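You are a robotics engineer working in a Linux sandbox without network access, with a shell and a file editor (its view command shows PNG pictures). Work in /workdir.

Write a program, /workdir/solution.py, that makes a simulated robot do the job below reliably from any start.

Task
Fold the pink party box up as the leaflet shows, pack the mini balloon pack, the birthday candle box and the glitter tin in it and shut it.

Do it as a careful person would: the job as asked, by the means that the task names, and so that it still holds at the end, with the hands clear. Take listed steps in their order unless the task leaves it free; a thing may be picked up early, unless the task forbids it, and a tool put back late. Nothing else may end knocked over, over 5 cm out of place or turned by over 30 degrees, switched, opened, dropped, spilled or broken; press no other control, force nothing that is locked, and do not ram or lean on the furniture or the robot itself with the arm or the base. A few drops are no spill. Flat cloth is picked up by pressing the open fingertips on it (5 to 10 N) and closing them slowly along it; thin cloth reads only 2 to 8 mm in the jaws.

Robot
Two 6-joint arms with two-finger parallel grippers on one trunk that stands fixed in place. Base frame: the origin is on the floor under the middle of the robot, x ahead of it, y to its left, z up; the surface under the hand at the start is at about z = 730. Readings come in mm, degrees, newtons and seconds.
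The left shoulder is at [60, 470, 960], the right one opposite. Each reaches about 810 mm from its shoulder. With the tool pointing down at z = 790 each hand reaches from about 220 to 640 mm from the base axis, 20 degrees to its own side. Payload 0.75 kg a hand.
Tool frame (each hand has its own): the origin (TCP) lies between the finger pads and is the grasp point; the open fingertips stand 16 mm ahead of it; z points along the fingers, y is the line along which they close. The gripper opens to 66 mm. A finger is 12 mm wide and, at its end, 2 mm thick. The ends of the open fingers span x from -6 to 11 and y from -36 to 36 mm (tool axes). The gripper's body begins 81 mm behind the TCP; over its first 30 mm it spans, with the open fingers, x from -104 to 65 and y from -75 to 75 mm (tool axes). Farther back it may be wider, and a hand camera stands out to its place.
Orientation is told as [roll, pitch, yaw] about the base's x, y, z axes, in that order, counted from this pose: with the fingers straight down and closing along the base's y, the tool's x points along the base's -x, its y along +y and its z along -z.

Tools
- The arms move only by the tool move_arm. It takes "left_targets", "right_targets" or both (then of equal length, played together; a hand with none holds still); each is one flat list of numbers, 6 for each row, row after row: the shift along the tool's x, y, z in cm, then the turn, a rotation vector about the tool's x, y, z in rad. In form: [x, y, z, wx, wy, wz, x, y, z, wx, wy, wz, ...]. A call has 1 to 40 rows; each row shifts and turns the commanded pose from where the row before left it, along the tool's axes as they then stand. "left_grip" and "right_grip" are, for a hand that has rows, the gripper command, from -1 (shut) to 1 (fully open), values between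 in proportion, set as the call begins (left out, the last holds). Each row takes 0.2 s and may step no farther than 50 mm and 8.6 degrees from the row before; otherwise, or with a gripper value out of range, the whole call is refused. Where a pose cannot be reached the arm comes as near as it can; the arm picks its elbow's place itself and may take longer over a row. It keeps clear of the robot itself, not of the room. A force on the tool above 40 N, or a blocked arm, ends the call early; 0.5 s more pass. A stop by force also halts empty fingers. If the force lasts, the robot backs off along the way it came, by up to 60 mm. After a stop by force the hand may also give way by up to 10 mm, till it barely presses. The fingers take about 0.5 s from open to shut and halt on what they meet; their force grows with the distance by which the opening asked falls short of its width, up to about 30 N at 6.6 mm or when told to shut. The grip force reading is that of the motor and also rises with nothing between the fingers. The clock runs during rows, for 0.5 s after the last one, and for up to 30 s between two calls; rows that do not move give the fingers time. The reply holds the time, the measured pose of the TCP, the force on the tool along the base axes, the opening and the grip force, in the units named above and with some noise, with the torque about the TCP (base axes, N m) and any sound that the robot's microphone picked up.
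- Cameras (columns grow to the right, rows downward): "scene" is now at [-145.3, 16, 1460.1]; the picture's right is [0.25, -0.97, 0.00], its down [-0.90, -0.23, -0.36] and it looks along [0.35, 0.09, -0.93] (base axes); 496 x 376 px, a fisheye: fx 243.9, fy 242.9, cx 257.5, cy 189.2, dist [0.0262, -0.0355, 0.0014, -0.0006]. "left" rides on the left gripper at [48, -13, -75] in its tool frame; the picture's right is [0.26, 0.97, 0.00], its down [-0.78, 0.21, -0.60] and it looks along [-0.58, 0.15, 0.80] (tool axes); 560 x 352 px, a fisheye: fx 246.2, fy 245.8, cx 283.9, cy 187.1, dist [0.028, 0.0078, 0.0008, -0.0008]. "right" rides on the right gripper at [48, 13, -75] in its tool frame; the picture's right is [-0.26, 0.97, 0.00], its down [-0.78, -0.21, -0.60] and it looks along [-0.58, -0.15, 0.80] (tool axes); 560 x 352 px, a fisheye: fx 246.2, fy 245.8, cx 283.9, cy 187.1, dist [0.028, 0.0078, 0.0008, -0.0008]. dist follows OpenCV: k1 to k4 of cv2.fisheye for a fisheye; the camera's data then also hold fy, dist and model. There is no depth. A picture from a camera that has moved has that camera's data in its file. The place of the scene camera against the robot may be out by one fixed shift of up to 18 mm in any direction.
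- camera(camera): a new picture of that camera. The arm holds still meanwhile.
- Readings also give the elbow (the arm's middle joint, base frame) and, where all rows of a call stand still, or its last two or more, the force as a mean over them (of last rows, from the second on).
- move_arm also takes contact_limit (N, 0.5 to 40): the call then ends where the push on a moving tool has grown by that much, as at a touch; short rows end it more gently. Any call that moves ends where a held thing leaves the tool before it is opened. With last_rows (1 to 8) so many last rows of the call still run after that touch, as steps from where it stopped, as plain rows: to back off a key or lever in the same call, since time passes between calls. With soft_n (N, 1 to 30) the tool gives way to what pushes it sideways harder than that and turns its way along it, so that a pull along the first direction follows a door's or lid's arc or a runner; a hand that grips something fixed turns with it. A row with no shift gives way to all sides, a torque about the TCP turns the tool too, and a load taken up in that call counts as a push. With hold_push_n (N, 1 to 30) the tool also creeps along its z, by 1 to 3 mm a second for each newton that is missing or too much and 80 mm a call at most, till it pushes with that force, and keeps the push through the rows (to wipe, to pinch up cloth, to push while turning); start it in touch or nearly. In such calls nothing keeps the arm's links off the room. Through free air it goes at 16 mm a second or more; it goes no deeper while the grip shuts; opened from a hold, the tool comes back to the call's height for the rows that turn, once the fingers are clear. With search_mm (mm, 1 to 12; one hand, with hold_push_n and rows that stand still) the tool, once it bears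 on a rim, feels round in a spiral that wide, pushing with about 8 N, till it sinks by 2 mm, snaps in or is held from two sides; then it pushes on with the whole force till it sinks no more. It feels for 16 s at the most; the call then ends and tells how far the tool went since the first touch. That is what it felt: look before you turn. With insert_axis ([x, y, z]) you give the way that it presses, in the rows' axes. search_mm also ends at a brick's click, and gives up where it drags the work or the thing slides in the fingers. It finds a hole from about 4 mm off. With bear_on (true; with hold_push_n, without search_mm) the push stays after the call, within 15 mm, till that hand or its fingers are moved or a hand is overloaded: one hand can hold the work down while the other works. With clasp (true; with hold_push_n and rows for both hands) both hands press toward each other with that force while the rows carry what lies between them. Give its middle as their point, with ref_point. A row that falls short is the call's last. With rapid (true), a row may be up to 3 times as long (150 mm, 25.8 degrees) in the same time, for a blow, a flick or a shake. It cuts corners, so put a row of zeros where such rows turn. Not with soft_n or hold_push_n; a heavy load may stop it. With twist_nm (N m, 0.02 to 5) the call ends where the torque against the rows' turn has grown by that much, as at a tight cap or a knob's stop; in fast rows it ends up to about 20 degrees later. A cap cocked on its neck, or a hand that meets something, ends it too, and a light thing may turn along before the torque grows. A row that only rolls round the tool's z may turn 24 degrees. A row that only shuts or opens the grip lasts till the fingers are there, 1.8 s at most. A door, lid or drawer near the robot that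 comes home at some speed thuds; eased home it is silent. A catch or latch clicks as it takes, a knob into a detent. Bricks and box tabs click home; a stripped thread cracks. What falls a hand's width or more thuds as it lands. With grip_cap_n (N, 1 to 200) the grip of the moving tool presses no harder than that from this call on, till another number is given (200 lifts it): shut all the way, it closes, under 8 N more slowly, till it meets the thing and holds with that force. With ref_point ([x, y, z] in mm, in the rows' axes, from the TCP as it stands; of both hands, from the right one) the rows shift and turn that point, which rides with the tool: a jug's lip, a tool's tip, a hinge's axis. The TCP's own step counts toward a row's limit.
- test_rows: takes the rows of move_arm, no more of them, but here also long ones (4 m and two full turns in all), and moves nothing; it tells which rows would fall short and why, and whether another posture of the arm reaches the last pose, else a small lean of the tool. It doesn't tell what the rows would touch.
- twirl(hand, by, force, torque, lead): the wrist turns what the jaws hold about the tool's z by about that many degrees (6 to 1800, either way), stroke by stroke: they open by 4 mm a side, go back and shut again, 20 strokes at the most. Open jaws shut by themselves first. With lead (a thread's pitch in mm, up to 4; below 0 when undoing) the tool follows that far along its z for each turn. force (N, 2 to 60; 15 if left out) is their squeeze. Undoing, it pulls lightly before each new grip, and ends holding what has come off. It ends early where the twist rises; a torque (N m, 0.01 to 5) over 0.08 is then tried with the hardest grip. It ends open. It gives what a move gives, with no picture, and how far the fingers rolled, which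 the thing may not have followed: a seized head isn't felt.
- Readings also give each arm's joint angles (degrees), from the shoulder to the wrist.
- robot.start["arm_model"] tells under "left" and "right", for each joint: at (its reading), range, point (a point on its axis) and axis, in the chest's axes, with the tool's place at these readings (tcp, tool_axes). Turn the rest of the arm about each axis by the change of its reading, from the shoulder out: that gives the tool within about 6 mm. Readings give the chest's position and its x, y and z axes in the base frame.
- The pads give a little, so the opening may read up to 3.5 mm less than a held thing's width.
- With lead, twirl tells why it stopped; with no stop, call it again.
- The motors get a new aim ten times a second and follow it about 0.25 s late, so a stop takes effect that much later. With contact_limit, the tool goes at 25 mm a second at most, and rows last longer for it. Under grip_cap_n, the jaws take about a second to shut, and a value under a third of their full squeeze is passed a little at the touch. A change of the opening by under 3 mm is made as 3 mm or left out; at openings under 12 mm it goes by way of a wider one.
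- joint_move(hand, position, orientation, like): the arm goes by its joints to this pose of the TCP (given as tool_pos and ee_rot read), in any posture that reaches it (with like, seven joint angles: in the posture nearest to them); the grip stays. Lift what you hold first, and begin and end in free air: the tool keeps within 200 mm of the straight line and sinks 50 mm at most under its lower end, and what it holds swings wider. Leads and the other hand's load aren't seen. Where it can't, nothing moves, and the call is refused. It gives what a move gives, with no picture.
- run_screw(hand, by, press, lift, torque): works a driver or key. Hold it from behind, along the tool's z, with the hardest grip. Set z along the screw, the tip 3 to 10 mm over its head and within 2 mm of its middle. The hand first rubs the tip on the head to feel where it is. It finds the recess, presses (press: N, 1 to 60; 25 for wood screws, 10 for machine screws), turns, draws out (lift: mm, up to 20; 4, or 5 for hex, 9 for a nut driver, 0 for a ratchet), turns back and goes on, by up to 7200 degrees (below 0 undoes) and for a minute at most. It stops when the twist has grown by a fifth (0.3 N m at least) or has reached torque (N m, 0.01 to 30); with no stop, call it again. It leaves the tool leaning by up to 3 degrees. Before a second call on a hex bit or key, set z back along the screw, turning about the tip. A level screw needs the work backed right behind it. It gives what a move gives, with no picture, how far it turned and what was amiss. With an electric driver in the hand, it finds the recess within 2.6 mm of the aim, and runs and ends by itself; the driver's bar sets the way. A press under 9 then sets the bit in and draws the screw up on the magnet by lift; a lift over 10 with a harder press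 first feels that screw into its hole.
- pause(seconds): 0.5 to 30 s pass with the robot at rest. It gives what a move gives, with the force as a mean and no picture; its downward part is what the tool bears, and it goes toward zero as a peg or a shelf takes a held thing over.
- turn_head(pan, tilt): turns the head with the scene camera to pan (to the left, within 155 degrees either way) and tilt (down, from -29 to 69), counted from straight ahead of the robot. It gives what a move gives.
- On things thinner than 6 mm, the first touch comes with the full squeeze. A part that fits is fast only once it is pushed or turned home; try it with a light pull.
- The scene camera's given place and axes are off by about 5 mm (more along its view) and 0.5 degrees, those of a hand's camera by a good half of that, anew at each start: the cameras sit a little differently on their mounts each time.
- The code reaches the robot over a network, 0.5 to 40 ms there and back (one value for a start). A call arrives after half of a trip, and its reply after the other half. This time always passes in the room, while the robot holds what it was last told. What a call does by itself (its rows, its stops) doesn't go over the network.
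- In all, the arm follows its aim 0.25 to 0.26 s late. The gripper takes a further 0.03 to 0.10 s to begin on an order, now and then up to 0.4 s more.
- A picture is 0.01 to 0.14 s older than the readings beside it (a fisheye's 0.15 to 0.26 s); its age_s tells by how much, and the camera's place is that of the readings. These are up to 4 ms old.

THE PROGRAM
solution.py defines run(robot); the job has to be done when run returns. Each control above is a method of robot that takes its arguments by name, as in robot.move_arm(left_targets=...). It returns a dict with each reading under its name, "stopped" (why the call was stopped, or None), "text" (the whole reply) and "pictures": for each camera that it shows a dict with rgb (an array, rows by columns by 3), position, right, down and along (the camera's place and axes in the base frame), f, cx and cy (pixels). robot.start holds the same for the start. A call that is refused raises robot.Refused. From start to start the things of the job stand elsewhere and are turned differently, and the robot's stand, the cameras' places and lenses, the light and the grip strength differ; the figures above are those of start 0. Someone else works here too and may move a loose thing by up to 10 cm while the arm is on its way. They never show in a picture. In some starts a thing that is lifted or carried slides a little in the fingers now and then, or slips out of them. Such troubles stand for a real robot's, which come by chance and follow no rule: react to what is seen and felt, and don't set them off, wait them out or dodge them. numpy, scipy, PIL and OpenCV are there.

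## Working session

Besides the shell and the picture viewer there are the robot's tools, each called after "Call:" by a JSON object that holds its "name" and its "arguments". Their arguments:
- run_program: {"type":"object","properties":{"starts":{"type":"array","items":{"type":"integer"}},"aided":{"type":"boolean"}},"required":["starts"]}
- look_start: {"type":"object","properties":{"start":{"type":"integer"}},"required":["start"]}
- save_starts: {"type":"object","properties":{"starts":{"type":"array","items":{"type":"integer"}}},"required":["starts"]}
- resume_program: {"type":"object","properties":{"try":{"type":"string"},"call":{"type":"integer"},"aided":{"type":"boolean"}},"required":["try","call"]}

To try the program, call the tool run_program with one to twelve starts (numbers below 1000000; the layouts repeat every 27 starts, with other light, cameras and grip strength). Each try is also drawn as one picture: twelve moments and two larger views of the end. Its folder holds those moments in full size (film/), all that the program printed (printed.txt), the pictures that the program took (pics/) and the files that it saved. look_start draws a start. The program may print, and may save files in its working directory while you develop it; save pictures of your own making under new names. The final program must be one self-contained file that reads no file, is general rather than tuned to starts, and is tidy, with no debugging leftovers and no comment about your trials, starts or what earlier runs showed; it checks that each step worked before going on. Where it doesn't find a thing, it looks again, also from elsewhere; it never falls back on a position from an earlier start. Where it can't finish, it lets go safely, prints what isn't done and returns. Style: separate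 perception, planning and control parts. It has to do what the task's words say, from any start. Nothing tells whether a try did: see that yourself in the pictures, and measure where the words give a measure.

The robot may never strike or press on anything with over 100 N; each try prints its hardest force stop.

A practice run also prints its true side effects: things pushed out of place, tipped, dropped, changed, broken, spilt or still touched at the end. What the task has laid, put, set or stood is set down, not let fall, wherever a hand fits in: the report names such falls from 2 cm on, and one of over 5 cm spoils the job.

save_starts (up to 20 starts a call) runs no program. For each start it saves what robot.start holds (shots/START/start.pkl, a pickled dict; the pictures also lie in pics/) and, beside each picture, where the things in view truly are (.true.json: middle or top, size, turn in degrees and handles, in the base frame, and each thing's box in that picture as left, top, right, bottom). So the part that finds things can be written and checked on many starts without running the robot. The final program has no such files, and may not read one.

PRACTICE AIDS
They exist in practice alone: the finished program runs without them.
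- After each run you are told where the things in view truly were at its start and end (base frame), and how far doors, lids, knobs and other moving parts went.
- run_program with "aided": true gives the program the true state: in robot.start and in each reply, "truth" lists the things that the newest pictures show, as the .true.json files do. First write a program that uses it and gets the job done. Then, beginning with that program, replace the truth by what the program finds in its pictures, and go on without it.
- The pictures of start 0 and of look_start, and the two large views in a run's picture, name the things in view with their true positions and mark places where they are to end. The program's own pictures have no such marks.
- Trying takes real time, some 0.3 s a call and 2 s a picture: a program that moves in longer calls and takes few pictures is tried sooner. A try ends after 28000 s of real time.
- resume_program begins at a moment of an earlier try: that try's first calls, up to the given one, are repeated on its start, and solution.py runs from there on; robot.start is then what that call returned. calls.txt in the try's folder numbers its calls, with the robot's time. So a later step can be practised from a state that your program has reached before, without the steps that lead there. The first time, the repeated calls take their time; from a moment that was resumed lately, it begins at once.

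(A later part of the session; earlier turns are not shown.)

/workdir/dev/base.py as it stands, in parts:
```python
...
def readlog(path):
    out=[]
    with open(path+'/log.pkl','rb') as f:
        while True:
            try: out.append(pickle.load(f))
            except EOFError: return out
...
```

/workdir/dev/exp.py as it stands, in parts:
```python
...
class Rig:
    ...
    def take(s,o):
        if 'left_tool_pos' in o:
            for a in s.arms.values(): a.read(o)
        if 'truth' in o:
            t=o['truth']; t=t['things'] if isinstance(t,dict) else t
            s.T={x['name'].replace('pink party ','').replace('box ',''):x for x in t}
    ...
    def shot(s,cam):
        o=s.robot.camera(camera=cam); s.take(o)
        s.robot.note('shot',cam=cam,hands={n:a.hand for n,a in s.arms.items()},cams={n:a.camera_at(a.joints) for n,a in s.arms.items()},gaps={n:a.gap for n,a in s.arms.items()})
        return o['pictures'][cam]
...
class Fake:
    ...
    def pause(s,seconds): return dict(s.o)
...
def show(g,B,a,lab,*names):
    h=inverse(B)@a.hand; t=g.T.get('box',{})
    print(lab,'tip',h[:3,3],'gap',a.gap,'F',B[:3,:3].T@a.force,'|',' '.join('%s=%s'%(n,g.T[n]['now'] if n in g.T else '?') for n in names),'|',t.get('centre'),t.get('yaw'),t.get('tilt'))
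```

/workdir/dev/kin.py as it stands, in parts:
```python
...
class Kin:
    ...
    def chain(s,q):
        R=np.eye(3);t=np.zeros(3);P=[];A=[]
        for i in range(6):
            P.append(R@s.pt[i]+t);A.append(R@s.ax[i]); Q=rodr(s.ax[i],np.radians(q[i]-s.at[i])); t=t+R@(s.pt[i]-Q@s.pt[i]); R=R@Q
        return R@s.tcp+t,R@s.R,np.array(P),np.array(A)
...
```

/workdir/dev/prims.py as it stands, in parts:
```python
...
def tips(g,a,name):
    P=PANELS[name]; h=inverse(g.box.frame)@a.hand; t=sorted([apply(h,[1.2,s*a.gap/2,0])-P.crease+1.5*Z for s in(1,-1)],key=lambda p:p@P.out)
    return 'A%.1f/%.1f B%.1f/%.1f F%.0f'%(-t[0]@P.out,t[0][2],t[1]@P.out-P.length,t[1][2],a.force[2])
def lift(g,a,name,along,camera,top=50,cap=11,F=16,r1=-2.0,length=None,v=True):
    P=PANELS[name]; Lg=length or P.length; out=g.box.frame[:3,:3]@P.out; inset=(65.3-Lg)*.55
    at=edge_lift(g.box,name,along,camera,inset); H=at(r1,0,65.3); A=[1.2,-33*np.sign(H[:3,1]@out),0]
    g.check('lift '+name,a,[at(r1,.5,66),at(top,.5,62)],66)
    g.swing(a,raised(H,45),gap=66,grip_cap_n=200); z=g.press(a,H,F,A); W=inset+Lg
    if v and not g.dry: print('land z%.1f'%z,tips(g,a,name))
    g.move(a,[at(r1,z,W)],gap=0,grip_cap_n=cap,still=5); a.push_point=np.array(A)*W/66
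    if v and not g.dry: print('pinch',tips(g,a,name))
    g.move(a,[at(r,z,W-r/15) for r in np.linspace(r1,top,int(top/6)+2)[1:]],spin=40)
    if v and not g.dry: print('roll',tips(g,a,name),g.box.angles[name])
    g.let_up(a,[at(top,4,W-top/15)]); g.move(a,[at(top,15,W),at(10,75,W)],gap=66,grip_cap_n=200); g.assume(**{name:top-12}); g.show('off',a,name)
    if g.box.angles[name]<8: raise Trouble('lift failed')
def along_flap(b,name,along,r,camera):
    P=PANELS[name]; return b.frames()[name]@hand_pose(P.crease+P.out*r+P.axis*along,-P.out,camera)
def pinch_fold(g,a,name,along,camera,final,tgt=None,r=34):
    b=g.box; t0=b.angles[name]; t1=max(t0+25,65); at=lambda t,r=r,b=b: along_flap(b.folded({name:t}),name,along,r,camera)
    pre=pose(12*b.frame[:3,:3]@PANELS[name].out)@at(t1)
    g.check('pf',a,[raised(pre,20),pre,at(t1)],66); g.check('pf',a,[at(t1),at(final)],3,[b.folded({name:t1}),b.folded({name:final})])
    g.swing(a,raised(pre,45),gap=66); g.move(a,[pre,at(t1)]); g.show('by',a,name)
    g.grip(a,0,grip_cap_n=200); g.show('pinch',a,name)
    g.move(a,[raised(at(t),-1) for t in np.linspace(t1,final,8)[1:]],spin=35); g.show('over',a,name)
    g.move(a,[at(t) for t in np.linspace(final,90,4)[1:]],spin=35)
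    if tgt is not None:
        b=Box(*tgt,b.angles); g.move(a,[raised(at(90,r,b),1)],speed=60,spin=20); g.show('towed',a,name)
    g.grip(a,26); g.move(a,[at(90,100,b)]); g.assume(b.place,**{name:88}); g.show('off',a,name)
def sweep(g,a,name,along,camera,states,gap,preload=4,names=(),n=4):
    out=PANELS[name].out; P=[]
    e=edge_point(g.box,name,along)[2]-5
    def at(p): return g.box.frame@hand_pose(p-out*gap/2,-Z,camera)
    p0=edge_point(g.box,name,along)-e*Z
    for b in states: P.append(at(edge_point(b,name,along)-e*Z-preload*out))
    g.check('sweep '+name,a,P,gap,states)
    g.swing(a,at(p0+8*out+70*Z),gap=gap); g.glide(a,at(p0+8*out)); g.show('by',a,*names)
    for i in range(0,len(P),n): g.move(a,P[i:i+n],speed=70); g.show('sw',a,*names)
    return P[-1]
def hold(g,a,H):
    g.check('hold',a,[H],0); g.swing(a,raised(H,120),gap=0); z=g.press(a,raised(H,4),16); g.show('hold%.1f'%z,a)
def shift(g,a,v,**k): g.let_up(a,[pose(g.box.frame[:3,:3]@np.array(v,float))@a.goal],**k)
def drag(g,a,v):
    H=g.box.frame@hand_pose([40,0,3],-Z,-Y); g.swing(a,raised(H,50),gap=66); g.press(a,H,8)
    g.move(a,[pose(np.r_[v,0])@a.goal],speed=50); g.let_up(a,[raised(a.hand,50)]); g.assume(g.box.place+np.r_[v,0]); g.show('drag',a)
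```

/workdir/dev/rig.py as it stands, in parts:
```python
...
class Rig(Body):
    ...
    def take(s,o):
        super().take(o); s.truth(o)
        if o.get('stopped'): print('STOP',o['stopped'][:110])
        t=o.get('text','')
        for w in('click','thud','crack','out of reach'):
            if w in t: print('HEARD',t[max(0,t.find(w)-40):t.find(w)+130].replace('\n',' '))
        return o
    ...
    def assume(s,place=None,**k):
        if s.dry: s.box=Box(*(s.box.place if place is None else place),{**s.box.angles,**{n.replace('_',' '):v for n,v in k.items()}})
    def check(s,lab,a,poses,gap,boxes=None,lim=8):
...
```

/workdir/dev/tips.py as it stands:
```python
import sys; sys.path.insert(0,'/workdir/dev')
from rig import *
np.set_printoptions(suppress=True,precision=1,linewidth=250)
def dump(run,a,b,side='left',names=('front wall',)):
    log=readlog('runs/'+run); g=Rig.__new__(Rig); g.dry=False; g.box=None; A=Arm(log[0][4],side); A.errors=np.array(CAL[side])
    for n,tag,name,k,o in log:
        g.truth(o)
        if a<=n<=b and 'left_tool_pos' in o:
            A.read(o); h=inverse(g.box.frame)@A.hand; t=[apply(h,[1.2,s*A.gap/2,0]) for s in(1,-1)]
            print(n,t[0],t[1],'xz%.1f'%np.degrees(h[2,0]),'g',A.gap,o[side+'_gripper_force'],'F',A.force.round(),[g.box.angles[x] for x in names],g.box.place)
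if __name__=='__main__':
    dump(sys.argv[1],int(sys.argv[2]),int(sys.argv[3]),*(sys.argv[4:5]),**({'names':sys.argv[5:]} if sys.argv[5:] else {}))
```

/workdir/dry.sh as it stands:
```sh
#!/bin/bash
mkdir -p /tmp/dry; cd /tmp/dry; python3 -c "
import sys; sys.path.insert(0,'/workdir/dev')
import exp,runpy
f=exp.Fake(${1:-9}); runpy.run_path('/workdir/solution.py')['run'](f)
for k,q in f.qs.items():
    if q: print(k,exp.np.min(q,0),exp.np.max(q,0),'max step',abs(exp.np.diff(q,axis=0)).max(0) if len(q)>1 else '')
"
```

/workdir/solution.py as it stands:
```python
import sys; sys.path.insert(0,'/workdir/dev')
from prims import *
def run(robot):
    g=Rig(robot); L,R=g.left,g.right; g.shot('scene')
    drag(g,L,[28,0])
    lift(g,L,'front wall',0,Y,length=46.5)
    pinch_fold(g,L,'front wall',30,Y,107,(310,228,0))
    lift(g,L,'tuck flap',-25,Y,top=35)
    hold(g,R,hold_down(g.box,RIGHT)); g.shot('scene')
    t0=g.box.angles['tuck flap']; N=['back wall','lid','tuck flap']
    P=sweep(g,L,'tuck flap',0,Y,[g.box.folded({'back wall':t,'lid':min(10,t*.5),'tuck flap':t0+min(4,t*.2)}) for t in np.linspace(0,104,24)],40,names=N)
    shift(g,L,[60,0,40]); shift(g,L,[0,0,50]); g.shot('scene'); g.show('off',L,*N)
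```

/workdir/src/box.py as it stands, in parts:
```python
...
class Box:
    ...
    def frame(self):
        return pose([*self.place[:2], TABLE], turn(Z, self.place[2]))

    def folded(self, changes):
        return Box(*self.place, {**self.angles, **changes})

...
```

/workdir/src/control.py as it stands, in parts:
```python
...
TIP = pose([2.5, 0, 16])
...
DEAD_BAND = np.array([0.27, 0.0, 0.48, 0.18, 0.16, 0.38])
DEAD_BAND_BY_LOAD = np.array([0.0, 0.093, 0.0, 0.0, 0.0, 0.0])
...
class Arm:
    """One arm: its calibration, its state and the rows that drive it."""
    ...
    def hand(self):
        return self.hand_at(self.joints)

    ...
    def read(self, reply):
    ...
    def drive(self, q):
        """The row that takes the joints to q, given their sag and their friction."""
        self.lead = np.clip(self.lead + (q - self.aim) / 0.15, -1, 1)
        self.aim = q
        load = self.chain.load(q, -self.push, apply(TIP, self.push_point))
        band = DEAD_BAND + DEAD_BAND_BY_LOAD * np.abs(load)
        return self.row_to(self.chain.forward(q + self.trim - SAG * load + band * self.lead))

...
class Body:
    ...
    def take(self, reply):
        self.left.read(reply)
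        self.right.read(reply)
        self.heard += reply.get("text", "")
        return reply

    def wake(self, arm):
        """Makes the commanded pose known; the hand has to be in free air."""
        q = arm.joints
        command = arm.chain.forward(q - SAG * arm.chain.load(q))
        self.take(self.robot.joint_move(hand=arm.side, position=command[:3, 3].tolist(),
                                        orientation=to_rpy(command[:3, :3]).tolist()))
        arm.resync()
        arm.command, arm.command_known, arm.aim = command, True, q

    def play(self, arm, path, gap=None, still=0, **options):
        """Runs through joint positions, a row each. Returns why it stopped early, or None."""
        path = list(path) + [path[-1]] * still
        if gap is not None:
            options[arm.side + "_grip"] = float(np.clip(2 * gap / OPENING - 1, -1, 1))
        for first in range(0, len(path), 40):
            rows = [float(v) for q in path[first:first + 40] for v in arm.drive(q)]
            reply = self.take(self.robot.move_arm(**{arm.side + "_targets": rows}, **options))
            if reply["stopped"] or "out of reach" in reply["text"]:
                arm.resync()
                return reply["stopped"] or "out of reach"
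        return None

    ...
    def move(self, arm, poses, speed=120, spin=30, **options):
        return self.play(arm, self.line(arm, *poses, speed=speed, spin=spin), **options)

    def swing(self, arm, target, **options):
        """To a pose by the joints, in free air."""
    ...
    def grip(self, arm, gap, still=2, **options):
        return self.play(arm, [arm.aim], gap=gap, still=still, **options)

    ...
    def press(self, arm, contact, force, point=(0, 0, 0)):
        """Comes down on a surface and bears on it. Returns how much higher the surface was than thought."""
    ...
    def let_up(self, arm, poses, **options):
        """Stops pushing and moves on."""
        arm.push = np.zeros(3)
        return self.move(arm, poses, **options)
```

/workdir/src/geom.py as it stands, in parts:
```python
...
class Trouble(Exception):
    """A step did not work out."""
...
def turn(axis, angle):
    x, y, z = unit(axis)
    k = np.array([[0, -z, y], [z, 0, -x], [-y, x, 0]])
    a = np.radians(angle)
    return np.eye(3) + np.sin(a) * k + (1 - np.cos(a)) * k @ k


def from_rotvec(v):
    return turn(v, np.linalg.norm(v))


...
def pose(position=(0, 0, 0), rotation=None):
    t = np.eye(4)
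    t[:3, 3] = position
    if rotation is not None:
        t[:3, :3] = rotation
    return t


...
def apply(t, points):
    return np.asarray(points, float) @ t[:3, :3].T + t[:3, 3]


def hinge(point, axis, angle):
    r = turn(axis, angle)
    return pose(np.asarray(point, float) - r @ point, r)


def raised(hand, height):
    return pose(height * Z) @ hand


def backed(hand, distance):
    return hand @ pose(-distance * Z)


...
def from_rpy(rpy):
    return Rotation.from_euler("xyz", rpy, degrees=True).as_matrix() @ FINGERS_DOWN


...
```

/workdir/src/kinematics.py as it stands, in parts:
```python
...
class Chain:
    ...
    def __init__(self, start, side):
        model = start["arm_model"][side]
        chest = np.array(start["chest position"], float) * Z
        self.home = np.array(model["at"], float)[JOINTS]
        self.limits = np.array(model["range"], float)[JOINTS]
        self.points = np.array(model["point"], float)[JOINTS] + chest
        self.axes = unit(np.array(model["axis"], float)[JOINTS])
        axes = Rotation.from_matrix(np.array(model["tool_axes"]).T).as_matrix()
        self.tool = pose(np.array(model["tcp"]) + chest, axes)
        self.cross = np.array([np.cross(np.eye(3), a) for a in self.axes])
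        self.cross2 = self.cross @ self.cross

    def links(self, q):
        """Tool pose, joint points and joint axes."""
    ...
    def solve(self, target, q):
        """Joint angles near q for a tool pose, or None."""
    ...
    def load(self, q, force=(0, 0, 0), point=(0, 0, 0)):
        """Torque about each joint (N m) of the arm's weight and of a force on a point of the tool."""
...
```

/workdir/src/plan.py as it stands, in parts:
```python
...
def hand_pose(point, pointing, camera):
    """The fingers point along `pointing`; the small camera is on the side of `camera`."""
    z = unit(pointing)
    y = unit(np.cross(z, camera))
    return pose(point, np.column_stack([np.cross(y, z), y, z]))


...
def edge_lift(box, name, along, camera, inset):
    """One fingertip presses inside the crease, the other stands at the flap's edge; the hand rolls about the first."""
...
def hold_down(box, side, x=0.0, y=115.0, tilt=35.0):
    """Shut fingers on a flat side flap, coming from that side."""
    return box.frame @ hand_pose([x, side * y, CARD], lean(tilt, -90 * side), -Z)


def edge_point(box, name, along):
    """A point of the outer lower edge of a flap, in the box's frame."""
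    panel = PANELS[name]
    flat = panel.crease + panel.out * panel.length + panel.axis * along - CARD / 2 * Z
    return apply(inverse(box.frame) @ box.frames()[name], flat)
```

Call:
{"name": "run_program", "arguments": {"starts": [9], "aided": true}}

```text
start 9: the program crashed; ended at 25 s after 16 calls; force stops 0; side effects: none; picture: runs/024_start9/film.png
truly, at the start (base frame, mm): pink party box middle [358.0, 220.0, 731.0], turned -92.0 degrees; mini balloon pack middle [347.0, -141.0, 747.0], turned 90.0 degrees; pink party box inside top [362.0, 220.0, 733.0], turned -92.0 degrees; birthday candle box middle [517.0, -151.0, 747.0], turned 83.0 degrees; glitter tin middle [432.0, -146.0, 747.0], turned 86.0 degrees; pink party box back wall middle [437.0, 218.0, 731.0], turned to -0.0 degrees (shut 90.0, open 0.0); pink party box right back ear middle [433.0, 116.0, 731.0], turned to 0.0 degrees (shut 90.0, open 0.0); pink party box front wall middle [280.0, 222.0, 731.0], turned to 0.0 degrees (shut 90.0, open 0.0); pink party box right outer wall middle [355.0, 109.0, 731.0], turned to -0.0 degrees (shut 90.0, open 0.0); pink party box left back ear middle [439.0, 320.0, 731.0], turned to 0.0 degrees (shut 90.0, open 0.0); pink party box left outer wall middle [362.0, 331.0, 731.0], turned to -0.0 degrees (shut 90.0, open 0.0); pink party box lid middle [515.0, 215.0, 731.0], turned to -0.0 degrees (shut 90.0, open 0.0); pink party box right wall top middle [354.0, 78.0, 731.0], turned to -0.0 degrees (shut 90.0, open 0.0); pink party box right front ear middle [278.0, 120.0, 731.0], turned to -0.0 degrees (shut 90.0, open 0.0); pink party box left wall top middle [362.0, 362.0, 731.0], turned to -0.0 degrees (shut 90.0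, open 0.0); pink party box right lid wing middle [513.0, 124.0, 731.0], turned to 0.0 degrees (shut 90.0, open 0.0)
truly, at the end (base frame, mm): pink party box middle [372.0, 218.0, 731.0], turned -92.0 degrees; mini balloon pack middle [347.0, -141.0, 747.0], turned 90.0 degrees; pink party box inside top [376.0, 217.0, 733.0], turned -92.0 degrees; birthday candle box middle [517.0, -151.0, 747.0], turned 83.0 degrees; glitter tin middle [432.0, -146.0, 747.0], turned 86.0 degrees; pink party box front wall middle [293.0, 220.0, 732.0], turned to 0.1 degrees (shut 90.0, open 0.0); pink party box right front ear middle [290.0, 118.0, 732.0], turned to 0.0 degrees (shut 90.0, open 0.0); pink party box left front ear middle [298.0, 323.0, 732.0], turned to 0.0 degrees (shut 90.0, open 0.0); pink party box right outer wall middle [368.0, 107.0, 732.0], turned to 0.1 degrees (shut 90.0, open 0.0); pink party box left outer wall middle [376.0, 328.0, 732.0], turned to 0.2 degrees (shut 90.0, open 0.0); pink party box back wall middle [451.0, 215.0, 732.0], turned to 0.0 degrees (shut 90.0, open 0.0); pink party box right wall top middle [366.0, 76.0, 732.0], turned to 0.0 degrees (shut 90.0, open 0.0); pink party box left wall top middle [377.0, 359.0, 732.0], turned to -0.0 degrees (shut 90.0, open 0.0); pink party box right back ear middle [445.0, 112.0, 732.0], turned to 0.1 degrees (shut 90.0, open 0.0); pink party box left back ear middle [453.0, 317.0, 732.0], turned to 0.1 degrees (shut 90.0, open 0.0); pink party box right inner wall middle [365.0, 46.0, 732.0], turned to -0.0 degrees (shut 90.0, open 0.0)
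truly, parts that move: pink party box back wall turns from 90 (shut) to 0 (open) degrees: -0 at the start, -0 to -0 on the way, 0 at the end; pink party box right back ear turns from 90 (shut) to 0 (open) degrees: 0 at the start, 0 to 0.1 on the way, 0.1 at the end; pink party box front wall turns from 90 (shut) to 0 (open) degrees: 0 at the start, 0 to 0.4 on the way, 0.1 at the end; pink party box right outer wall turns from 90 (shut) to 0 (open) degrees: -0 at the start, -0 to 0.1 on the way, 0.1 at the end; pink party box left back ear turns from 90 (shut) to 0 (open) degrees: 0 at the start, 0 to 0.1 on the way, 0.1 at the end; pink party box left outer wall turns from 90 (shut) to 0 (open) degrees: -0 at the start, -0 to 0.2 on the way, 0.2 at the end; pink party box lid turns from 90 (shut) to 0 (open) degrees: -0 at the start, -0 to -0 on the way, 0 at the end; pink party box right wall top turns from 90 (shut) to 0 (open) degrees: -0 at the start, -0 to -0 on the way, 0 at the end
drag [49.1 1.1 55.0] e [1.3 0.7 1.4] g66 F [1 0 -5]  [374 218 -2] t0
land z0.4 A10.5/3.4 B-0.6/1.2 F12
pinch A10.1/3.5 B-9.5/2.0 F11
roll A6.0/7.5 B-47.3/24.3 F3 0.1
off [-65.6 0.6 81.9] e [0.9 0.3 -1.0] g65 F [7 -5 -5] fw=0 [372 218 -2] t0
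Traceback (most recent call last):
  File "solution.py", line 6, in run
    lift(g,L,'front wall',0,Y,length=46.5)
    ~~~~^^^^^^^^^^^^^^^^^^^^^^^^^^^^^^^^^^
  File "/workdir/dev/prims.py", line 16, in lift
    if g.box.angles[name]<8: raise Trouble('lift failed')
                             ^^^^^^^^^^^^^^^^^^^^^^^^^^^^
geom.Trouble: lift failed
```

```bash
cd /workdir && python3 dev/tips.py 024_start9 12 14 | cut -c1-110; python3 - <<'E'
s=open('dev/prims.py').read()
s=s[:s.index("def lift(")]+'''def lift(g,a,name,along,camera,top=50,cap=10,F=16,length=None,v=True):
    P=PANELS[name]; Lg=length or P.length; B=g.box.frame[:3,:3]; out=B@P.out; inset=(65.3-Lg)*.55; W=inset+Lg
    at=edge_lift(g.box,name,along,camera,inset); H=at(-2.65,0,65.3); sA=-np.sign(H[:3,1]@out)
    g.check('lift '+name,a,[at(-2,.5,66),at(top,.5,62)],66)
    g.swing(a,raised(H,45),gap=66,grip_cap_n=200); z=g.press(a,H,F)
    if v and not g.dry: print('land z%.1f'%z,tips(g,a,name))
    H=a.hand; pivot=apply(H,[1.2,sA*32.65,0]); a.aim=a.joints.copy(); a.trim[:]=0
    def at(r,h,gap): return raised(hinge(pivot,B@P.axis,r)@H@pose([0,sA*(65.3-gap)/2,0]),h)
    a.push_point=np.array([1.2,sA*W/2,0])
    g.move(a,[at(0,0,W)],gap=0,grip_cap_n=cap,still=6)
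    if v and not g.dry: print('pinch',tips(g,a,name))
    g.move(a,[at(r,0,W-r/15) for r in np.linspace(0,top,int(top/6)+2)[1:]],spin=40)
    if v and not g.dry: print('roll',tips(g,a,name),g.box.angles[name])
    g.let_up(a,[at(top,4,W-top/15)]); g.move(a,[at(top,15,W),at(10,75,W)],gap=66,grip_cap_n=200); g.assume(**{name:top-12}); g.show('off',a,name)
    if g.box.angles[name]<8: raise Trouble('lift failed')
'''+s[s.index("def along_flap"):]
s=s.replace("g.press(a,H,8)","g.press(a,H,12)")
open('dev/prims.py','w').write(s)
E
sed -i 's/\[28,0\]/[34,0]/' solution.py; ./dry.sh | cut -c1-150 | tail -4
```

```text
12 [-41.    1.7   3.4] [-106.7    1.5    1.2] xz-0.2 g 65.7 0.1 F [-3.  2. 12.] [0.1] [375.7 217.4  -1.7]
13 [-41.4   1.6   3.5] [-97.8   1.2   2. ] xz0.1 g 56.4 9.1 F [-4.  2. 11.] [0.4] [374.6 217.4  -1.8]
14 [-45.5   1.9   7.5] [-60.    1.9  24.3] xz-0.4 g 22.2 0.0 F [-4.  1.  3.] [0.1] [371.8 217.6  -2.1]
hold f+/row:-16 f-/row:-16 f+/table:-0 f-/table:-0 | arms 149 | q [ 61.  56.  69.  34.  29. -59.] [ 61.  56.  69.  34.  29. -59.]
sweep tuck flap f+/tf:-14 f-/tf:1 f-/lid:2 f+/table:5 f-/table:5 | arms 79 | q [ 27.  -3.  69.   1.  58. -66.] [ 54.  51. 123.   1.  66. -39.]
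left [ 23.9  -3.   62.5 -66.6  17.3 -72.5] [ 54.2  54.3 138.8  21.7  90.9 122.4] max step [ 3.7  5.8  7.3 23.7  8.7 26.6]
right [ 51.3  13.8  67.2   0.   29.6 -58.5] [61.8 56.3 73.2 34.2 94.3 51. ] max step [0.9 2.8 2.  2.1 3.3 6.1]
```

Call:
{"name": "run_program", "arguments": {"starts": [9], "aided": true}}

```text
start 9: the program crashed; ended at 27 s after 17 calls; force stops 0; side effects: none; picture: runs/025_start9/film.png
truly, at the start (base frame, mm): pink party box middle [358.0, 220.0, 731.0], turned -92.0 degrees; mini balloon pack middle [347.0, -141.0, 747.0], turned 90.0 degrees; pink party box inside top [362.0, 220.0, 733.0], turned -92.0 degrees; birthday candle box middle [517.0, -151.0, 747.0], turned 83.0 degrees; glitter tin middle [432.0, -146.0, 747.0], turned 86.0 degrees; pink party box back wall middle [437.0, 218.0, 731.0], turned to -0.0 degrees (shut 90.0, open 0.0); pink party box right back ear middle [433.0, 116.0, 731.0], turned to 0.0 degrees (shut 90.0, open 0.0); pink party box front wall middle [280.0, 222.0, 731.0], turned to 0.0 degrees (shut 90.0, open 0.0); pink party box right outer wall middle [355.0, 109.0, 731.0], turned to -0.0 degrees (shut 90.0, open 0.0); pink party box left back ear middle [439.0, 320.0, 731.0], turned to 0.0 degrees (shut 90.0, open 0.0); pink party box left outer wall middle [362.0, 331.0, 731.0], turned to -0.0 degrees (shut 90.0, open 0.0); pink party box lid middle [515.0, 215.0, 731.0], turned to -0.0 degrees (shut 90.0, open 0.0); pink party box right wall top middle [354.0, 78.0, 731.0], turned to -0.0 degrees (shut 90.0, open 0.0); pink party box right front ear middle [278.0, 120.0, 731.0], turned to -0.0 degrees (shut 90.0, open 0.0); pink party box left wall top middle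 [362.0, 362.0, 731.0], turned to -0.0 degrees (shut 90.0, open 0.0); pink party box right lid wing middle [513.0, 124.0, 731.0], turned to 0.0 degrees (shut 90.0, open 0.0)
truly, at the end (base frame, mm): pink party box middle [382.0, 218.0, 732.0], turned -92.0 degrees; mini balloon pack middle [347.0, -141.0, 747.0], turned 90.0 degrees; pink party box inside top [386.0, 218.0, 733.0], turned -92.0 degrees; birthday candle box middle [517.0, -151.0, 747.0], turned 83.0 degrees; glitter tin middle [432.0, -146.0, 747.0], turned 86.0 degrees; pink party box front wall middle [304.0, 221.0, 734.0], turned to 5.7 degrees (shut 90.0, open 0.0); pink party box right front ear middle [301.0, 119.0, 734.0], turned to 0.0 degrees (shut 90.0, open 0.0); pink party box left front ear middle [309.0, 323.0, 734.0], turned to 0.0 degrees (shut 90.0, open 0.0); pink party box right outer wall middle [378.0, 107.0, 732.0], turned to 0.1 degrees (shut 90.0, open 0.0); pink party box left outer wall middle [386.0, 329.0, 732.0], turned to 0.3 degrees (shut 90.0, open 0.0); pink party box back wall middle [461.0, 215.0, 732.0], turned to -0.0 degrees (shut 90.0, open 0.0); pink party box right wall top middle [377.0, 76.0, 732.0], turned to -0.0 degrees (shut 90.0, open 0.0); pink party box left wall top middle [388.0, 360.0, 732.0], turned to -0.0 degrees (shut 90.0, open 0.0); pink party box right back ear middle [456.0, 113.0, 732.0], turned to 0.1 degrees (shut 90.0, open 0.0); pink party box left back ear middle [464.0, 317.0, 732.0], turned to 0.1 degrees (shut 90.0, open 0.0); pink party box right inner wall middle [376.0, 46.0, 732.0], turned to -0.0 degrees (shut 90.0, open 0.0)
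truly, parts that move: pink party box back wall turns from 90 (shut) to 0 (open) degrees: -0 at the start, -0 to -0 on the way, -0 at the end; pink party box right back ear turns from 90 (shut) to 0 (open) degrees: 0 at the start, 0 to 0.1 on the way, 0.1 at the end; pink party box front wall turns from 90 (shut) to 0 (open) degrees: 0 at the start, 0 to 5.7 on the way, 5.7 at the end; pink party box right outer wall turns from 90 (shut) to 0 (open) degrees: -0 at the start, -0 to 0.3 on the way, 0.1 at the end; pink party box left back ear turns from 90 (shut) to 0 (open) degrees: 0 at the start, 0 to 0.1 on the way, 0.1 at the end; pink party box left outer wall turns from 90 (shut) to 0 (open) degrees: -0 at the start, -0 to 0.3 on the way, 0.3 at the end; pink party box lid turns from 90 (shut) to 0 (open) degrees: -0 at the start, -0 to 0.1 on the way, 0.1 at the end; pink party box right wall top turns from 90 (shut) to 0 (open) degrees: -0 at the start, -0 to -0 on the way, -0 at the end
drag [48.1 0.3 54.5] e [1.5 1.1 0.8] g66 F [1 0 -5]  [381 219 -2] t0
land z0.8 A12.1/3.6 B-2.0/0.7 F13
pinch A8.4/3.7 B-9.9/1.8 F10
roll A3.6/6.9 B-40.5/26.6 F3 5.7
off [-69.2 1.2 83.0] e [-0.4 0.7 0.7] g66 F [8 -6 -3] fw=6 [382 218 -2] t0
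Traceback (most recent call last):
  File "solution.py", line 6, in run
    lift(g,L,'front wall',0,Y,length=46.5)
    ~~~~^^^^^^^^^^^^^^^^^^^^^^^^^^^^^^^^^^
  File "/workdir/dev/prims.py", line 19, in lift
    if g.box.angles[name]<8: raise Trouble('lift failed')
                             ^^^^^^^^^^^^^^^^^^^^^^^^^^^^
geom.Trouble: lift failed
```

```bash
cd /workdir && cat > dev/t11.py <<'E'
import sys; sys.path.insert(0,'/workdir/dev')
from rig import *
np.set_printoptions(suppress=True,precision=2,linewidth=250)
def replay(run,side):
    log=readlog('runs/'+run); A=Arm(log[0][4],side); cmd=None; out=[]
    for n,tag,name,k,o in log:
        if 'left_tool_pos' not in o: continue
        A.read(o)
        if name=='joint_move' and k['hand']==side: cmd=pose(k['position'],from_rpy(k['orientation']))
        elif name=='move_arm' and side+'_targets' in k and cmd is not None:
            for r in np.reshape(k[side+'_targets'],(-1,6)): cmd=cmd@pose(r[:3]*10,from_rotvec(np.degrees(r[3:])))
            if o['stopped'] or 'out of reach' in o['text']: cmd=None; continue
        else: continue
        qc=A.chain.solve(cmd,A.joints)
        if qc is None: continue
        t,p,ax=A.chain.links(A.joints); F=A.force; M=np.array(o[side+'_wrist_torque'])
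        tau=(np.cross(t[:3,3]-p,F)*ax).sum(1)/1000+ax@M
        out.append((n,A.joints-qc,tau,A.chain.load(A.joints),F,A.hand[2,3]-730))
    return out
if __name__=='__main__':
    D=[d for r in('017_start9','020_start9','021_start9','022_start9','023_start9','024_start9','025_start9') for d in replay(r,'left')]
    e,tau,G=[np.array([d[i] for d in D]) for i in(1,2,3)]
    for j in range(6):
        A=np.c_[tau[:,j],G[:,j],np.ones(len(e))]; x=np.linalg.lstsq(A,e[:,j],rcond=None)[0]; print(j,x.round(3),np.std(e[:,j]).round(2),np.std(e[:,j]-A@x).round(3))
    z=np.array([d[5] for d in D]); m=z>15
    for j in range(6): print(j,'free tau',np.percentile(tau[m,j],[2,15,50,85,98]),'G',np.percentile(G[m,j],[5,95]))
    for d in replay('025_start9','left')[8:]: print(d[0],d[1],d[2],d[3][1:5],d[4].round())
E
python3 dev/t11.py
```

```text
Traceback (most recent call last):
  File "/workdir/dev/t11.py", line 21, in <module>
    D=[d for r in('017_start9','020_start9','021_start9','022_start9','023_start9','024_start9','025_start9') for d in replay(r,'left')]
                                                                                                                       ~~~~~~^^^^^^^^^^
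  File "/workdir/dev/t11.py", line 12, in replay
    if o['stopped'] or 'out of reach' in o['text']: cmd=None; continue
                                         ~^^^^^^^^
KeyError: 'text'
```

```bash
cd /workdir && sed -i "s/in o\['text'\]/in o.get('text','')/" dev/t11.py && python3 dev/t11.py
```

```text
0 [0.62 0.   0.  ] 0.37 0.22
1 [ 0.34 -0.01  0.88] 0.85 0.416
2 [0.19 0.11 0.13] 0.45 0.219
3 [-0.08  0.72  0.06] 0.28 0.275
4 [0.13 1.07 0.13] 0.47 0.393
5 [ 2.5   0.31 -0.09] 0.48 0.383
0 free tau [-0.67 -0.39 -0.18  0.4   0.8 ] G [0. 0.]
1 free tau [-1.81 -0.    0.42  1.84  2.35] G [4.68 7.04]
2 free tau [-3.02 -2.56 -1.41  1.39  3.05] G [2.01 3.86]
3 free tau [-0.31 -0.18 -0.05  0.13  0.22] G [-0.12  0.05]
4 free tau [-2.12 -1.63 -0.69  0.16  1.84] G [-0.41  0.1 ]
5 free tau [-0.15 -0.1  -0.04  0.07  0.16] G [-0.04  0.01]
10 [ 0.51  0.19  0.81 -0.32  0.24  0.19] [ 0.22  0.41  2.8   0.04  1.49 -0.06] [ 5.7   2.19 -0.02  0.1 ] [-5.  5.  3.]
11 [ 0.18  0.17  0.57  0.22  0.53 -0.21] [ 0.32 -1.58  2.51  0.19  1.8   0.01] [ 5.78  2.14 -0.02  0.1 ] [-7.  6. 10.]
12 [ 0.23 -0.14  0.15  0.01  0.48  0.07] [ 0.47 -2.62  1.31  0.17  1.43 -0.11] [ 5.79  2.14 -0.02  0.1 ] [-6.  4. 12.]
13 [ 0.23  0.01  0.13 -0.03  0.2   0.14] [ 0.5  -3.59 -0.55  0.14  0.71 -0.12] [ 5.79  2.14 -0.02  0.1 ] [-3.  1. 13.]
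14 [ 0.5  -0.03  0.16 -0.23  0.32  0.35] [ 0.92 -2.34  0.83  0.1   0.89 -0.12] [ 5.84  2.16 -0.02  0.09] [-6.  3. 10.]
15 [ 0.27  0.3   1.03 -0.12 -0.56  0.25] [ 0.57  0.25  1.94 -0.14  1.47  0.05] [ 7.68  2.37 -0.26 -0.5 ] [-5.  3.  3.]
16 [ 0.26  1.83  0.58 -0.32 -0.36 -0.12] [ 0.    1.62  0.17 -0.32 -0.88 -0.06] [ 7.66  2.39 -0.27 -0.51] [ 0. -0. -5.]
17 [-0.43  1.34 -0.08  0.32  0.42 -0.65] [-0.27  0.01 -3.05 -0.02 -1.87 -0.09] [ 5.83  2.89 -0.1  -0.02] [ 8. -6. -3.]
```

```bash
cd /workdir && cat > dev/t12.py <<'E'
from t11 import *
for r,ns in(('023_start9',(4,5,17,18,20,21,23,24)),('021_start9',(4,5,11,12,14,15,17,18)),('024_start9',(10,11,12,13)),('025_start9',(11,12,13))):
    for d in replay(r,'left'):
        if d[0] in ns: print(r[:3],d[0],d[1],d[4].round(),d[5].round(1))
E
python3 dev/t12.py; python3 - <<'E'
import sys; sys.path.insert(0,'/workdir/dev')
from rig import *
log=readlog('/workdir/runs/025_start9'); A=Arm(log[0][4],'left'); A.read([o for n,t,na,k,o in log if n==13 and 'left_tool_pos' in o][0]); print(A.joints,(A.chain.load(A.joints,[0,0,10],[0,0,16])-A.chain.load(A.joints)).round(2).tolist())
print([o for n,t,na,k,o in log if n==13 and 'left_tool_pos' in o][0]['text'][:900])
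E
```

```text
023 4 [-0.28  0.39  0.18  0.21 -0.15 -0.47] [ 2. -0.  3.] 9.5
023 5 [-0.29 -0.56  0.8   0.2   0.95 -0.44] [-9.  9. 26.] 2.2
023 17 [-0.45  0.16  0.4   0.04 -0.48 -0.38] [2. 0. 3.] 10.3
023 18 [-0.39 -0.8   1.02 -0.21  0.83  0.32] [-10.  11.  23.] 2.3
023 20 [ 0.18  0.33  0.75  0.06  0.15 -0.49] [-4.  4.  4.] 11.3
023 21 [ 0.26 -0.23  0.4   0.27  0.77 -0.62] [-5.  4. 12.] 2.2
023 23 [-0.3   0.21 -0.16 -0.11  0.23  0.02] [ 2. -2.  3.] 11.8
023 24 [-0.39 -0.64  0.22  0.16  1.12  0.34] [-4.  4. 22.] 2.4
021 4 [-0.18  0.54  0.34  0.28 -0.58 -0.24] [ 2. -0.  2.] 7.8
021 5 [-0.09 -0.32  0.88  0.49  0.71 -0.3 ] [-10.  10.  21.] 2.1
021 11 [-0.33  0.26 -0.04  0.64  0.   -0.92] [ 2. -0.  3.] 10.2
021 12 [-0.4  -0.61  0.5   0.69  1.13 -1.29] [-5.  8. 20.] 2.0
021 14 [ 0.14  0.08  0.79  0.26  0.35 -0.45] [-5.  5.  3.] 11.4
021 15 [ 0.17 -0.61  0.78  0.5   1.06 -0.81] [-9.  8. 22.] 2.1
021 17 [-0.48 -0.03  0.02  0.39  0.   -0.95] [ 2. -0.  4.] 11.1
021 18 [-0.58 -0.84  0.46  0.36  0.76 -0.57] [-2.  6. 25.] 2.0
024 10 [ 0.46  0.11  0.74 -0.17  0.37 -0.09] [-5.  4.  4.] 11.3
024 11 [ 0.22  0.03  0.66  0.4   0.46 -0.63] [-6.  6.  9.] 2.5
024 12 [ 0.24 -0.28  0.16  0.02 -0.03 -0.37] [-3.  2. 12.] 2.3
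024 13 [ 0.35 -0.15 -0.13  0.1   0.29  0.45] [-4.  2. 11.] 2.7
025 11 [ 0.18  0.17  0.57  0.22  0.53 -0.21] [-7.  6. 10.] 2.3
025 12 [ 0.23 -0.14  0.15  0.01  0.48  0.07] [-6.  4. 12.] 2.3
025 13 [ 0.23  0.01  0.13 -0.03  0.2   0.14] [-3.  1. 13.] 2.2
[ 47.   26.2 122.1  -3.   28.2 -44.3] [0.0, -3.57, -1.71, -0.03, -0.13, 0.0]
t: 19.0
left_tool_pos: [306.5, 213.2, 748.2]
left_ee_rot: [3.5, -1.4, -93.8]
left_contact_force: [-2.7, 1.3, 12.7]
left_wrist_torque: [0.02, 0.47, -0.13]
left_finger_gap: 66.0
left_gripper_force: 0.1
left_joint angles: [47.0, 26.2, 0.0, 122.1, -3.0, 28.2, -44.1]
left_elbow: [187.1, 334.1, 1202.9]
right_tool_pos: [324.9, -138.5, 1053.0]
right_ee_rot: [-0.9, 0.8, 0.4]
right_contact_force: [1.9, 0.7, 0.2]
right_wrist_torque: [-0.06, -0.01, -0.03]
right_finger_gap: 66.0
right_gripper_force: 0.1
right_joint angles: [51.4, 13.7, 0.0, 73.4, 0.1, 94.2, 51.0]
right_elbow: [141.1, -368.8, 1237.1]
left joints allow a turn about the tool's z of: [130.0, -220.0]
chest position: [-0.3, -0.1, 960.0]
chest axes: [[1.0, 0.0, 0.0002], [0.0, 1.0, 0.0001], [-0.0002, -0.0001, 1.0]]
head pan, tilt: [-18.0, 54.3]
```

```bash
cd /workdir && python3 - <<'E'
s=open('src/control.py').read()
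s=s.replace("band = DEAD_BAND + DEAD_BAND_BY_LOAD * np.abs(load)","band = DEAD_BAND + DEAD_BAND_BY_LOAD * np.abs(self.chain.load(q))")
open('src/control.py','w').write(s)
s=open('dev/prims.py').read()
s=s[:s.index("def lift(")]+'''def lift(g,a,name,along,camera,top=50,cap=8,F=18,length=None,v=True):
    P=PANELS[name]; Lg=length or P.length; B=g.box.frame[:3,:3]; out=B@P.out; inset=(65.3-Lg)*.55; W=inset+Lg
    at=edge_lift(g.box,name,along,camera,inset); H=at(-2.65,0,65.3); sA=-np.sign(H[:3,1]@out)
    g.check('lift '+name,a,[at(-2,.5,66),at(top,.5,62)],66)
    g.swing(a,raised(H,45),gap=66,grip_cap_n=200); z=g.press(a,H,F)
    if v and not g.dry: print('land z%.1f'%z,tips(g,a,name))
    g.move(a,[pose(out*(65.3-W)/2)@a.goal],gap=0,grip_cap_n=cap,still=6)
    if v and not g.dry: print('pinch',tips(g,a,name))
    if not g.dry: W=a.gap
    H=a.hand; pivot=apply(H,[1.2,sA*W/2,0]); a.aim=a.joints.copy(); a.trim[:]=0
    def at(r,h,gap): return raised(hinge(pivot,B@P.axis,r)@H@pose([0,sA*(W-gap)/2,0]),h)
    a.push_point=np.array([1.2,sA*W/2,0])
    g.move(a,[at(r,0,W-r/15) for r in np.linspace(0,top,int(top/6)+2)[1:]],spin=40)
    if v and not g.dry: print('roll',tips(g,a,name),g.box.angles[name])
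    g.let_up(a,[at(top,4,W-top/15)]); g.move(a,[at(top,15,W),at(10,75,W)],gap=66,grip_cap_n=200); g.assume(**{name:top-12}); g.show('off',a,name)
    if g.box.angles[name]<8: raise Trouble('lift failed')
'''+s[s.index("def along_flap"):]
s=s.replace("g.press(a,H,12)","g.press(a,H,8)").replace("raised(H,4),16)","raised(H,4),14)")
open('dev/prims.py','w').write(s)
E
sed -i 's/\[34,0\]/[42,0]/' solution.py; ./dry.sh | cut -c1-150 | tail -2
```

```text
left [ 23.7  -3.   62.5 -66.   17.5 -72.3] [ 53.8  54.3 137.8  22.1  90.8 122.4] max step [ 3.5  5.8  8.2 24.   9.1 26.8]
right [ 51.3  13.8  67.2   0.   29.6 -58.5] [61.8 56.3 73.2 34.2 94.3 51. ] max step [0.9 2.8 2.  2.1 3.3 6.1]
```

Call:
{"name": "run_program", "arguments": {"starts": [9], "aided": true}}

```text
start 9: the program crashed; ended at 39 s after 25 calls; force stops 0; side effects: none; picture: runs/026_start9/film.png
truly, at the start (base frame, mm): pink party box middle [358.0, 220.0, 731.0], turned -92.0 degrees; mini balloon pack middle [347.0, -141.0, 747.0], turned 90.0 degrees; pink party box inside top [362.0, 220.0, 733.0], turned -92.0 degrees; birthday candle box middle [517.0, -151.0, 747.0], turned 83.0 degrees; glitter tin middle [432.0, -146.0, 747.0], turned 86.0 degrees; pink party box back wall middle [437.0, 218.0, 731.0], turned to -0.0 degrees (shut 90.0, open 0.0); pink party box right back ear middle [433.0, 116.0, 731.0], turned to 0.0 degrees (shut 90.0, open 0.0); pink party box front wall middle [280.0, 222.0, 731.0], turned to 0.0 degrees (shut 90.0, open 0.0); pink party box right outer wall middle [355.0, 109.0, 731.0], turned to -0.0 degrees (shut 90.0, open 0.0); pink party box left back ear middle [439.0, 320.0, 731.0], turned to 0.0 degrees (shut 90.0, open 0.0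); pink party box left outer wall middle [362.0, 331.0, 731.0], turned to -0.0 degrees (shut 90.0, open 0.0); pink party box lid middle [515.0, 215.0, 731.0], turned to -0.0 degrees (shut 90.0, open 0.0); pink party box right wall top middle [354.0, 78.0, 731.0], turned to -0.0 degrees (shut 90.0, open 0.0); pink party box right front ear middle [278.0, 120.0, 731.0], turned to -0.0 degrees (shut 90.0, open 0.0); pink party box left wall top middle [362.0, 362.0, 731.0], turned to -0.0 degrees (shut 90.0, open 0.0); pink party box right lid wing middle [513.0, 124.0, 731.0], turned to 0.0 degrees (shut 90.0, open 0.0)
truly, at the end (base frame, mm): pink party box middle [411.0, 215.0, 732.0], turned -93.0 degrees; mini balloon pack middle [347.0, -141.0, 747.0], turned 90.0 degrees; pink party box inside top [415.0, 214.0, 733.0], turned -93.0 degrees; birthday candle box middle [517.0, -151.0, 747.0], turned 83.0 degrees; glitter tin middle [432.0, -146.0, 747.0], turned 86.0 degrees; pink party box front wall middle [334.0, 218.0, 742.0], turned to 22.7 degrees (shut 90.0, open 0.0); pink party box left front ear middle [340.0, 320.0, 742.0], turned to 0.1 degrees (shut 90.0, open 0.0); pink party box right front ear middle [331.0, 116.0, 742.0], turned to 0.0 degrees (shut 90.0, open 0.0); pink party box left outer wall middle [416.0, 325.0, 732.0], turned to 0.2 degrees (shut 90.0, open 0.0); pink party box left wall top middle [417.0, 356.0, 732.0], turned to -0.0 degrees (shut 90.0, open 0.0); pink party box left inner wall middle [419.0, 386.0, 732.0], turned to -0.0 degrees (shut 90.0, open 0.0); pink party box right outer wall middle [406.0, 104.0, 732.0], turned to 0.2 degrees (shut 90.0, open 0.0); pink party box right wall top middle [404.0, 73.0, 732.0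], turned to -0.0 degrees (shut 90.0, open 0.0); pink party box back wall middle [490.0, 211.0, 732.0], turned to 0.1 degrees (shut 90.0, open 0.0); pink party box left back ear middle [493.0, 313.0, 732.0], turned to 0.1 degrees (shut 90.0, open 0.0); pink party box right inner wall middle [403.0, 43.0, 732.0], turned to -0.0 degrees (shut 90.0, open 0.0)
truly, parts that move: pink party box back wall turns from 90 (shut) to 0 (open) degrees: -0 at the start, -0 to 1.6 on the way, 0.1 at the end; pink party box right back ear turns from 90 (shut) to 0 (open) degrees: 0 at the start, 0 to 0.2 on the way, 0.2 at the end; pink party box front wall turns from 90 (shut) to 0 (open) degrees: 0 at the start, 0 to 50 on the way, 22.7 at the end; pink party box right outer wall turns from 90 (shut) to 0 (open) degrees: -0 at the start, -0 to 0.3 on the way, 0.2 at the end; pink party box left back ear turns from 90 (shut) to 0 (open) degrees: 0 at the start, 0 to 0.1 on the way, 0.1 at the end; pink party box left outer wall turns from 90 (shut) to 0 (open) degrees: -0 at the start, -0 to 0.3 on the way, 0.2 at the end; pink party box lid turns from 90 (shut) to 0 (open) degrees: -0 at the start, -0 to -0 on the way, 0 at the end; pink party box right wall top turns from 90 (shut) to 0 (open) degrees: -0 at the start, -0 to -0 on the way, -0 at the end
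drag [47.5 1.2 54.8] e [1.4 1.5 1.2] g66 F [0 1 -6]  [389 217 -2] t0
land z0.8 A11.5/3.8 B-1.4/0.8 F13
pinch A3.3/3.6 B-9.3/1.2 F7
roll A-1.4/5.0 B-25.7/36.2 F20 50.0
off [-79.2 1.1 81.6] e [-1.0 0.5 -0.1] g66 F [7 -5 -3] fw=23 [389 217 -2] t0
by [-72.4 30.4 33.1] e [-0.4 0.0 0.8] g66 F [-5 4 2] fw=23 [395 216 -2] t0
pinch [-87.0 29.5 33.0] e [1.3 -1.2 0.7] g0 F [-4 3 4] fw=23 [411 215 -3] t0
over [-62.4 30.2 32.7] e [1.6 -0.8 -0.3] g0 F [-7 4 2] fw=23 [411 215 -3] t0
towed [-152.3 36.0 36.1] e [1.8 -0.1 -0.4] g0 F [6 -4 -5] fw=23 [411 215 -3] t0
off [-154.4 37.8 100.6] e [-0.2 1.7 -0.9] g26 F [1 2 -6] fw=23 [411 215 -3] t0
Traceback (most recent call last):
  File "solution.py", line 8, in run
    lift(g,L,'tuck flap',-25,Y,top=35)
    ~~~~^^^^^^^^^^^^^^^^^^^^^^^^^^^^^^
  File "/workdir/dev/prims.py", line 9, in lift
    g.swing(a,raised(H,45),gap=66,grip_cap_n=200); z=g.press(a,H,F)
    ~~~~~~~^^^^^^^^^^^^^^^^^^^^^^^^^^^^^^^^^^^^^^
  File "/workdir/src/control.py", line 150, in swing
    raise Trouble(f"the {arm.side} arm does not reach {np.round(target[:3, 3])}")
geom.Trouble: the left arm does not reach [642. 229. 776.]
```

```bash
cd /workdir && python3 - <<'E'
s=open('src/control.py').read()
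s=s.replace('''        load = self.chain.load(q, -self.push, apply(TIP, self.push_point))
        band = DEAD_BAND + DEAD_BAND_BY_LOAD * np.abs(self.chain.load(q))
''','''        weight, load = self.chain.load(q), self.chain.load(q, -self.push, apply(TIP, self.push_point))
        if self.push.any():
            self.lead[1] = np.sign(weight - load)[1]
        band = DEAD_BAND + DEAD_BAND_BY_LOAD * np.abs(weight)
''')
open('src/control.py','w').write(s)
s=open('dev/prims.py').read()
s=s.replace("cap=8,F=18","cap=8,F=16").replace("for r in np.linspace(0,top,int(top/6)+2)[1:]],spin=40)","for r in np.linspace(0,top,int(top/6)+2)[1:]],spin=40,still=hold)").replace("length=None,v=True):","length=None,v=True,hold=12):")
s=s[:s.index("def pinch_fold")]+'''def pinch_flap(g,a,name,along,camera,phi=64,gap=40):
    b=g.box; P=PANELS[name]; e=edge_point(b,name,along); d=turn(P.axis,phi)@P.out; zc=max(12,e[2]-14)
    H=b.frame@hand_pose(e-d*(e[2]-zc)/d[2],-d,camera); r=(zc-1.5)/d[2]
    g.check('pf',a,[backed(H,30),H],gap)
    g.swing(a,raised(backed(H,30),25),gap=gap); g.move(a,[backed(H,30),H]); g.show('by',a,name)
    g.move(a,[raised(H,3)],gap=0,grip_cap_n=200,still=3); g.show('pinch',a,name); H=raised(H,3); r+=3/d[2]
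    c=apply(H,[0,0,r]); ax=b.frame[:3,:3]@P.axis
    return lambda t: hinge(c,ax,t-phi)@H
'''+s[s.index("def sweep"):]
open('dev/prims.py','w').write(s)
E
cat > solution.py <<'E'
import sys; sys.path.insert(0,'/workdir/dev')
from prims import *
def run(robot):
    g=Rig(robot); L,R=g.left,g.right; g.shot('scene'); n='front wall'
    drag(g,L,[42,0])
    lift(g,L,n,0,Y,length=46.5,top=50)
    at=pinch_flap(g,L,n,30,Y); t0=64
    for t,hold in((90,0),(90,5),(105,0),(105,5),(120,0),(120,5),(135,2)):
        g.move(L,[at(x) for x in np.linspace(t0,t,8)[1:]],spin=40,still=hold*5,gap=0); top=g.box.angles[n]
        t0=t-22; g.move(L,[at(x) for x in np.linspace(t,t0,4)[1:]],spin=40); g.grip(L,40); r1=g.box.angles[n]; g.take(g.robot.pause(seconds=2)); print(t,hold,top,r1,g.box.angles[n],g.box.place.round(),g.T.get('box',{}).get('tilt'))
        g.grip(L,0)
E
./dry.sh | cut -c1-150 | head -3
```

```text
lift front wall f+/floor:-16 f+/table:0 f-/table:1 f-/fw:3 | arms 263 | q [ 30.  28.  76.  -2.  30. -72.] [ 45.  54. 119.  22.  94. -48.]
pf rail/platform:-1 | arms 278 | q [ 55.  13. 139. -76.  20.  22.] [ 57.  19. 141. -63.  22.  33.]
90 0 38 38 38 [400. 220.  -2.] 0
```

```bash
cd /workdir && cat > solution.py <<'E'
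import sys; sys.path.insert(0,'/workdir/dev')
from prims import *
def run(robot):
    g=Rig(robot); L,R=g.left,g.right; g.shot('scene'); n='front wall'
    lift(g,L,n,0,Y,length=46.5,top=45)
    hold(g,R,hold_down(g.box,RIGHT))
    a0=g.box.angles[n]
    P=sweep(g,L,n,-30,Y,[g.box.folded({n:t}) for t in np.linspace(a0,100,12)],50,names=[n])
    shift(g,L,[-25,0,0]); shift(g,L,[0,0,80]); g.show('off',L,n); g.assume(front_wall=80)
    shift(g,R,[0,-50,80]); b=g.box
    at=lambda t,r=30: along_flap(b.folded({n:t}),n,30,r,Y); t0=b.angles[n]
    g.swing(L,at(90,90),gap=50); g.move(L,[at(90)]); g.grip(L,0); t0=90
    for t,hd in((105,0),(105,5),(120,0),(120,5),(135,2)):
        g.move(L,[at(x) for x in np.linspace(t0,t,8)[1:]],spin=40,still=hd*5,gap=0); top=g.box.angles[n]
        t0=t-25; g.move(L,[at(x) for x in np.linspace(t,t0,4)[1:]],spin=40); g.grip(L,40); r1=g.box.angles[n]; g.take(g.robot.pause(seconds=2)); print(t,hd,top,r1,g.box.angles[n],g.box.place.round(),g.T.get('box',{}).get('tilt'))
        g.grip(L,0)
E
./dry.sh | cut -c1-150 | head -4
```

```text
lift front wall f+/floor:-16 f+/table:1 f-/table:1 f-/fw:3 | arms 264 | q [ 34.  25.  92.  -3.  27. -72.] [ 50.  45. 126.  23.  82. -42.]
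hold f+/row:-16 f-/row:-16 f+/table:-0 f-/table:-0 | arms 32 | q [ 57.  59.  63.  33.  33. -58.] [ 57.  59.  63.  33.  33. -58.]
sweep front wall f-/fw:-26 f+/floor:2 f+/table:5 f-/table:5 f+/fw:6 | arms 2 | q [ 45.  26. 110.   1.  32. -49.] [ 52.  28. 119.   1.  41. -43.]
105 0 80 80 80 [358. 220.  -2.] 0
```

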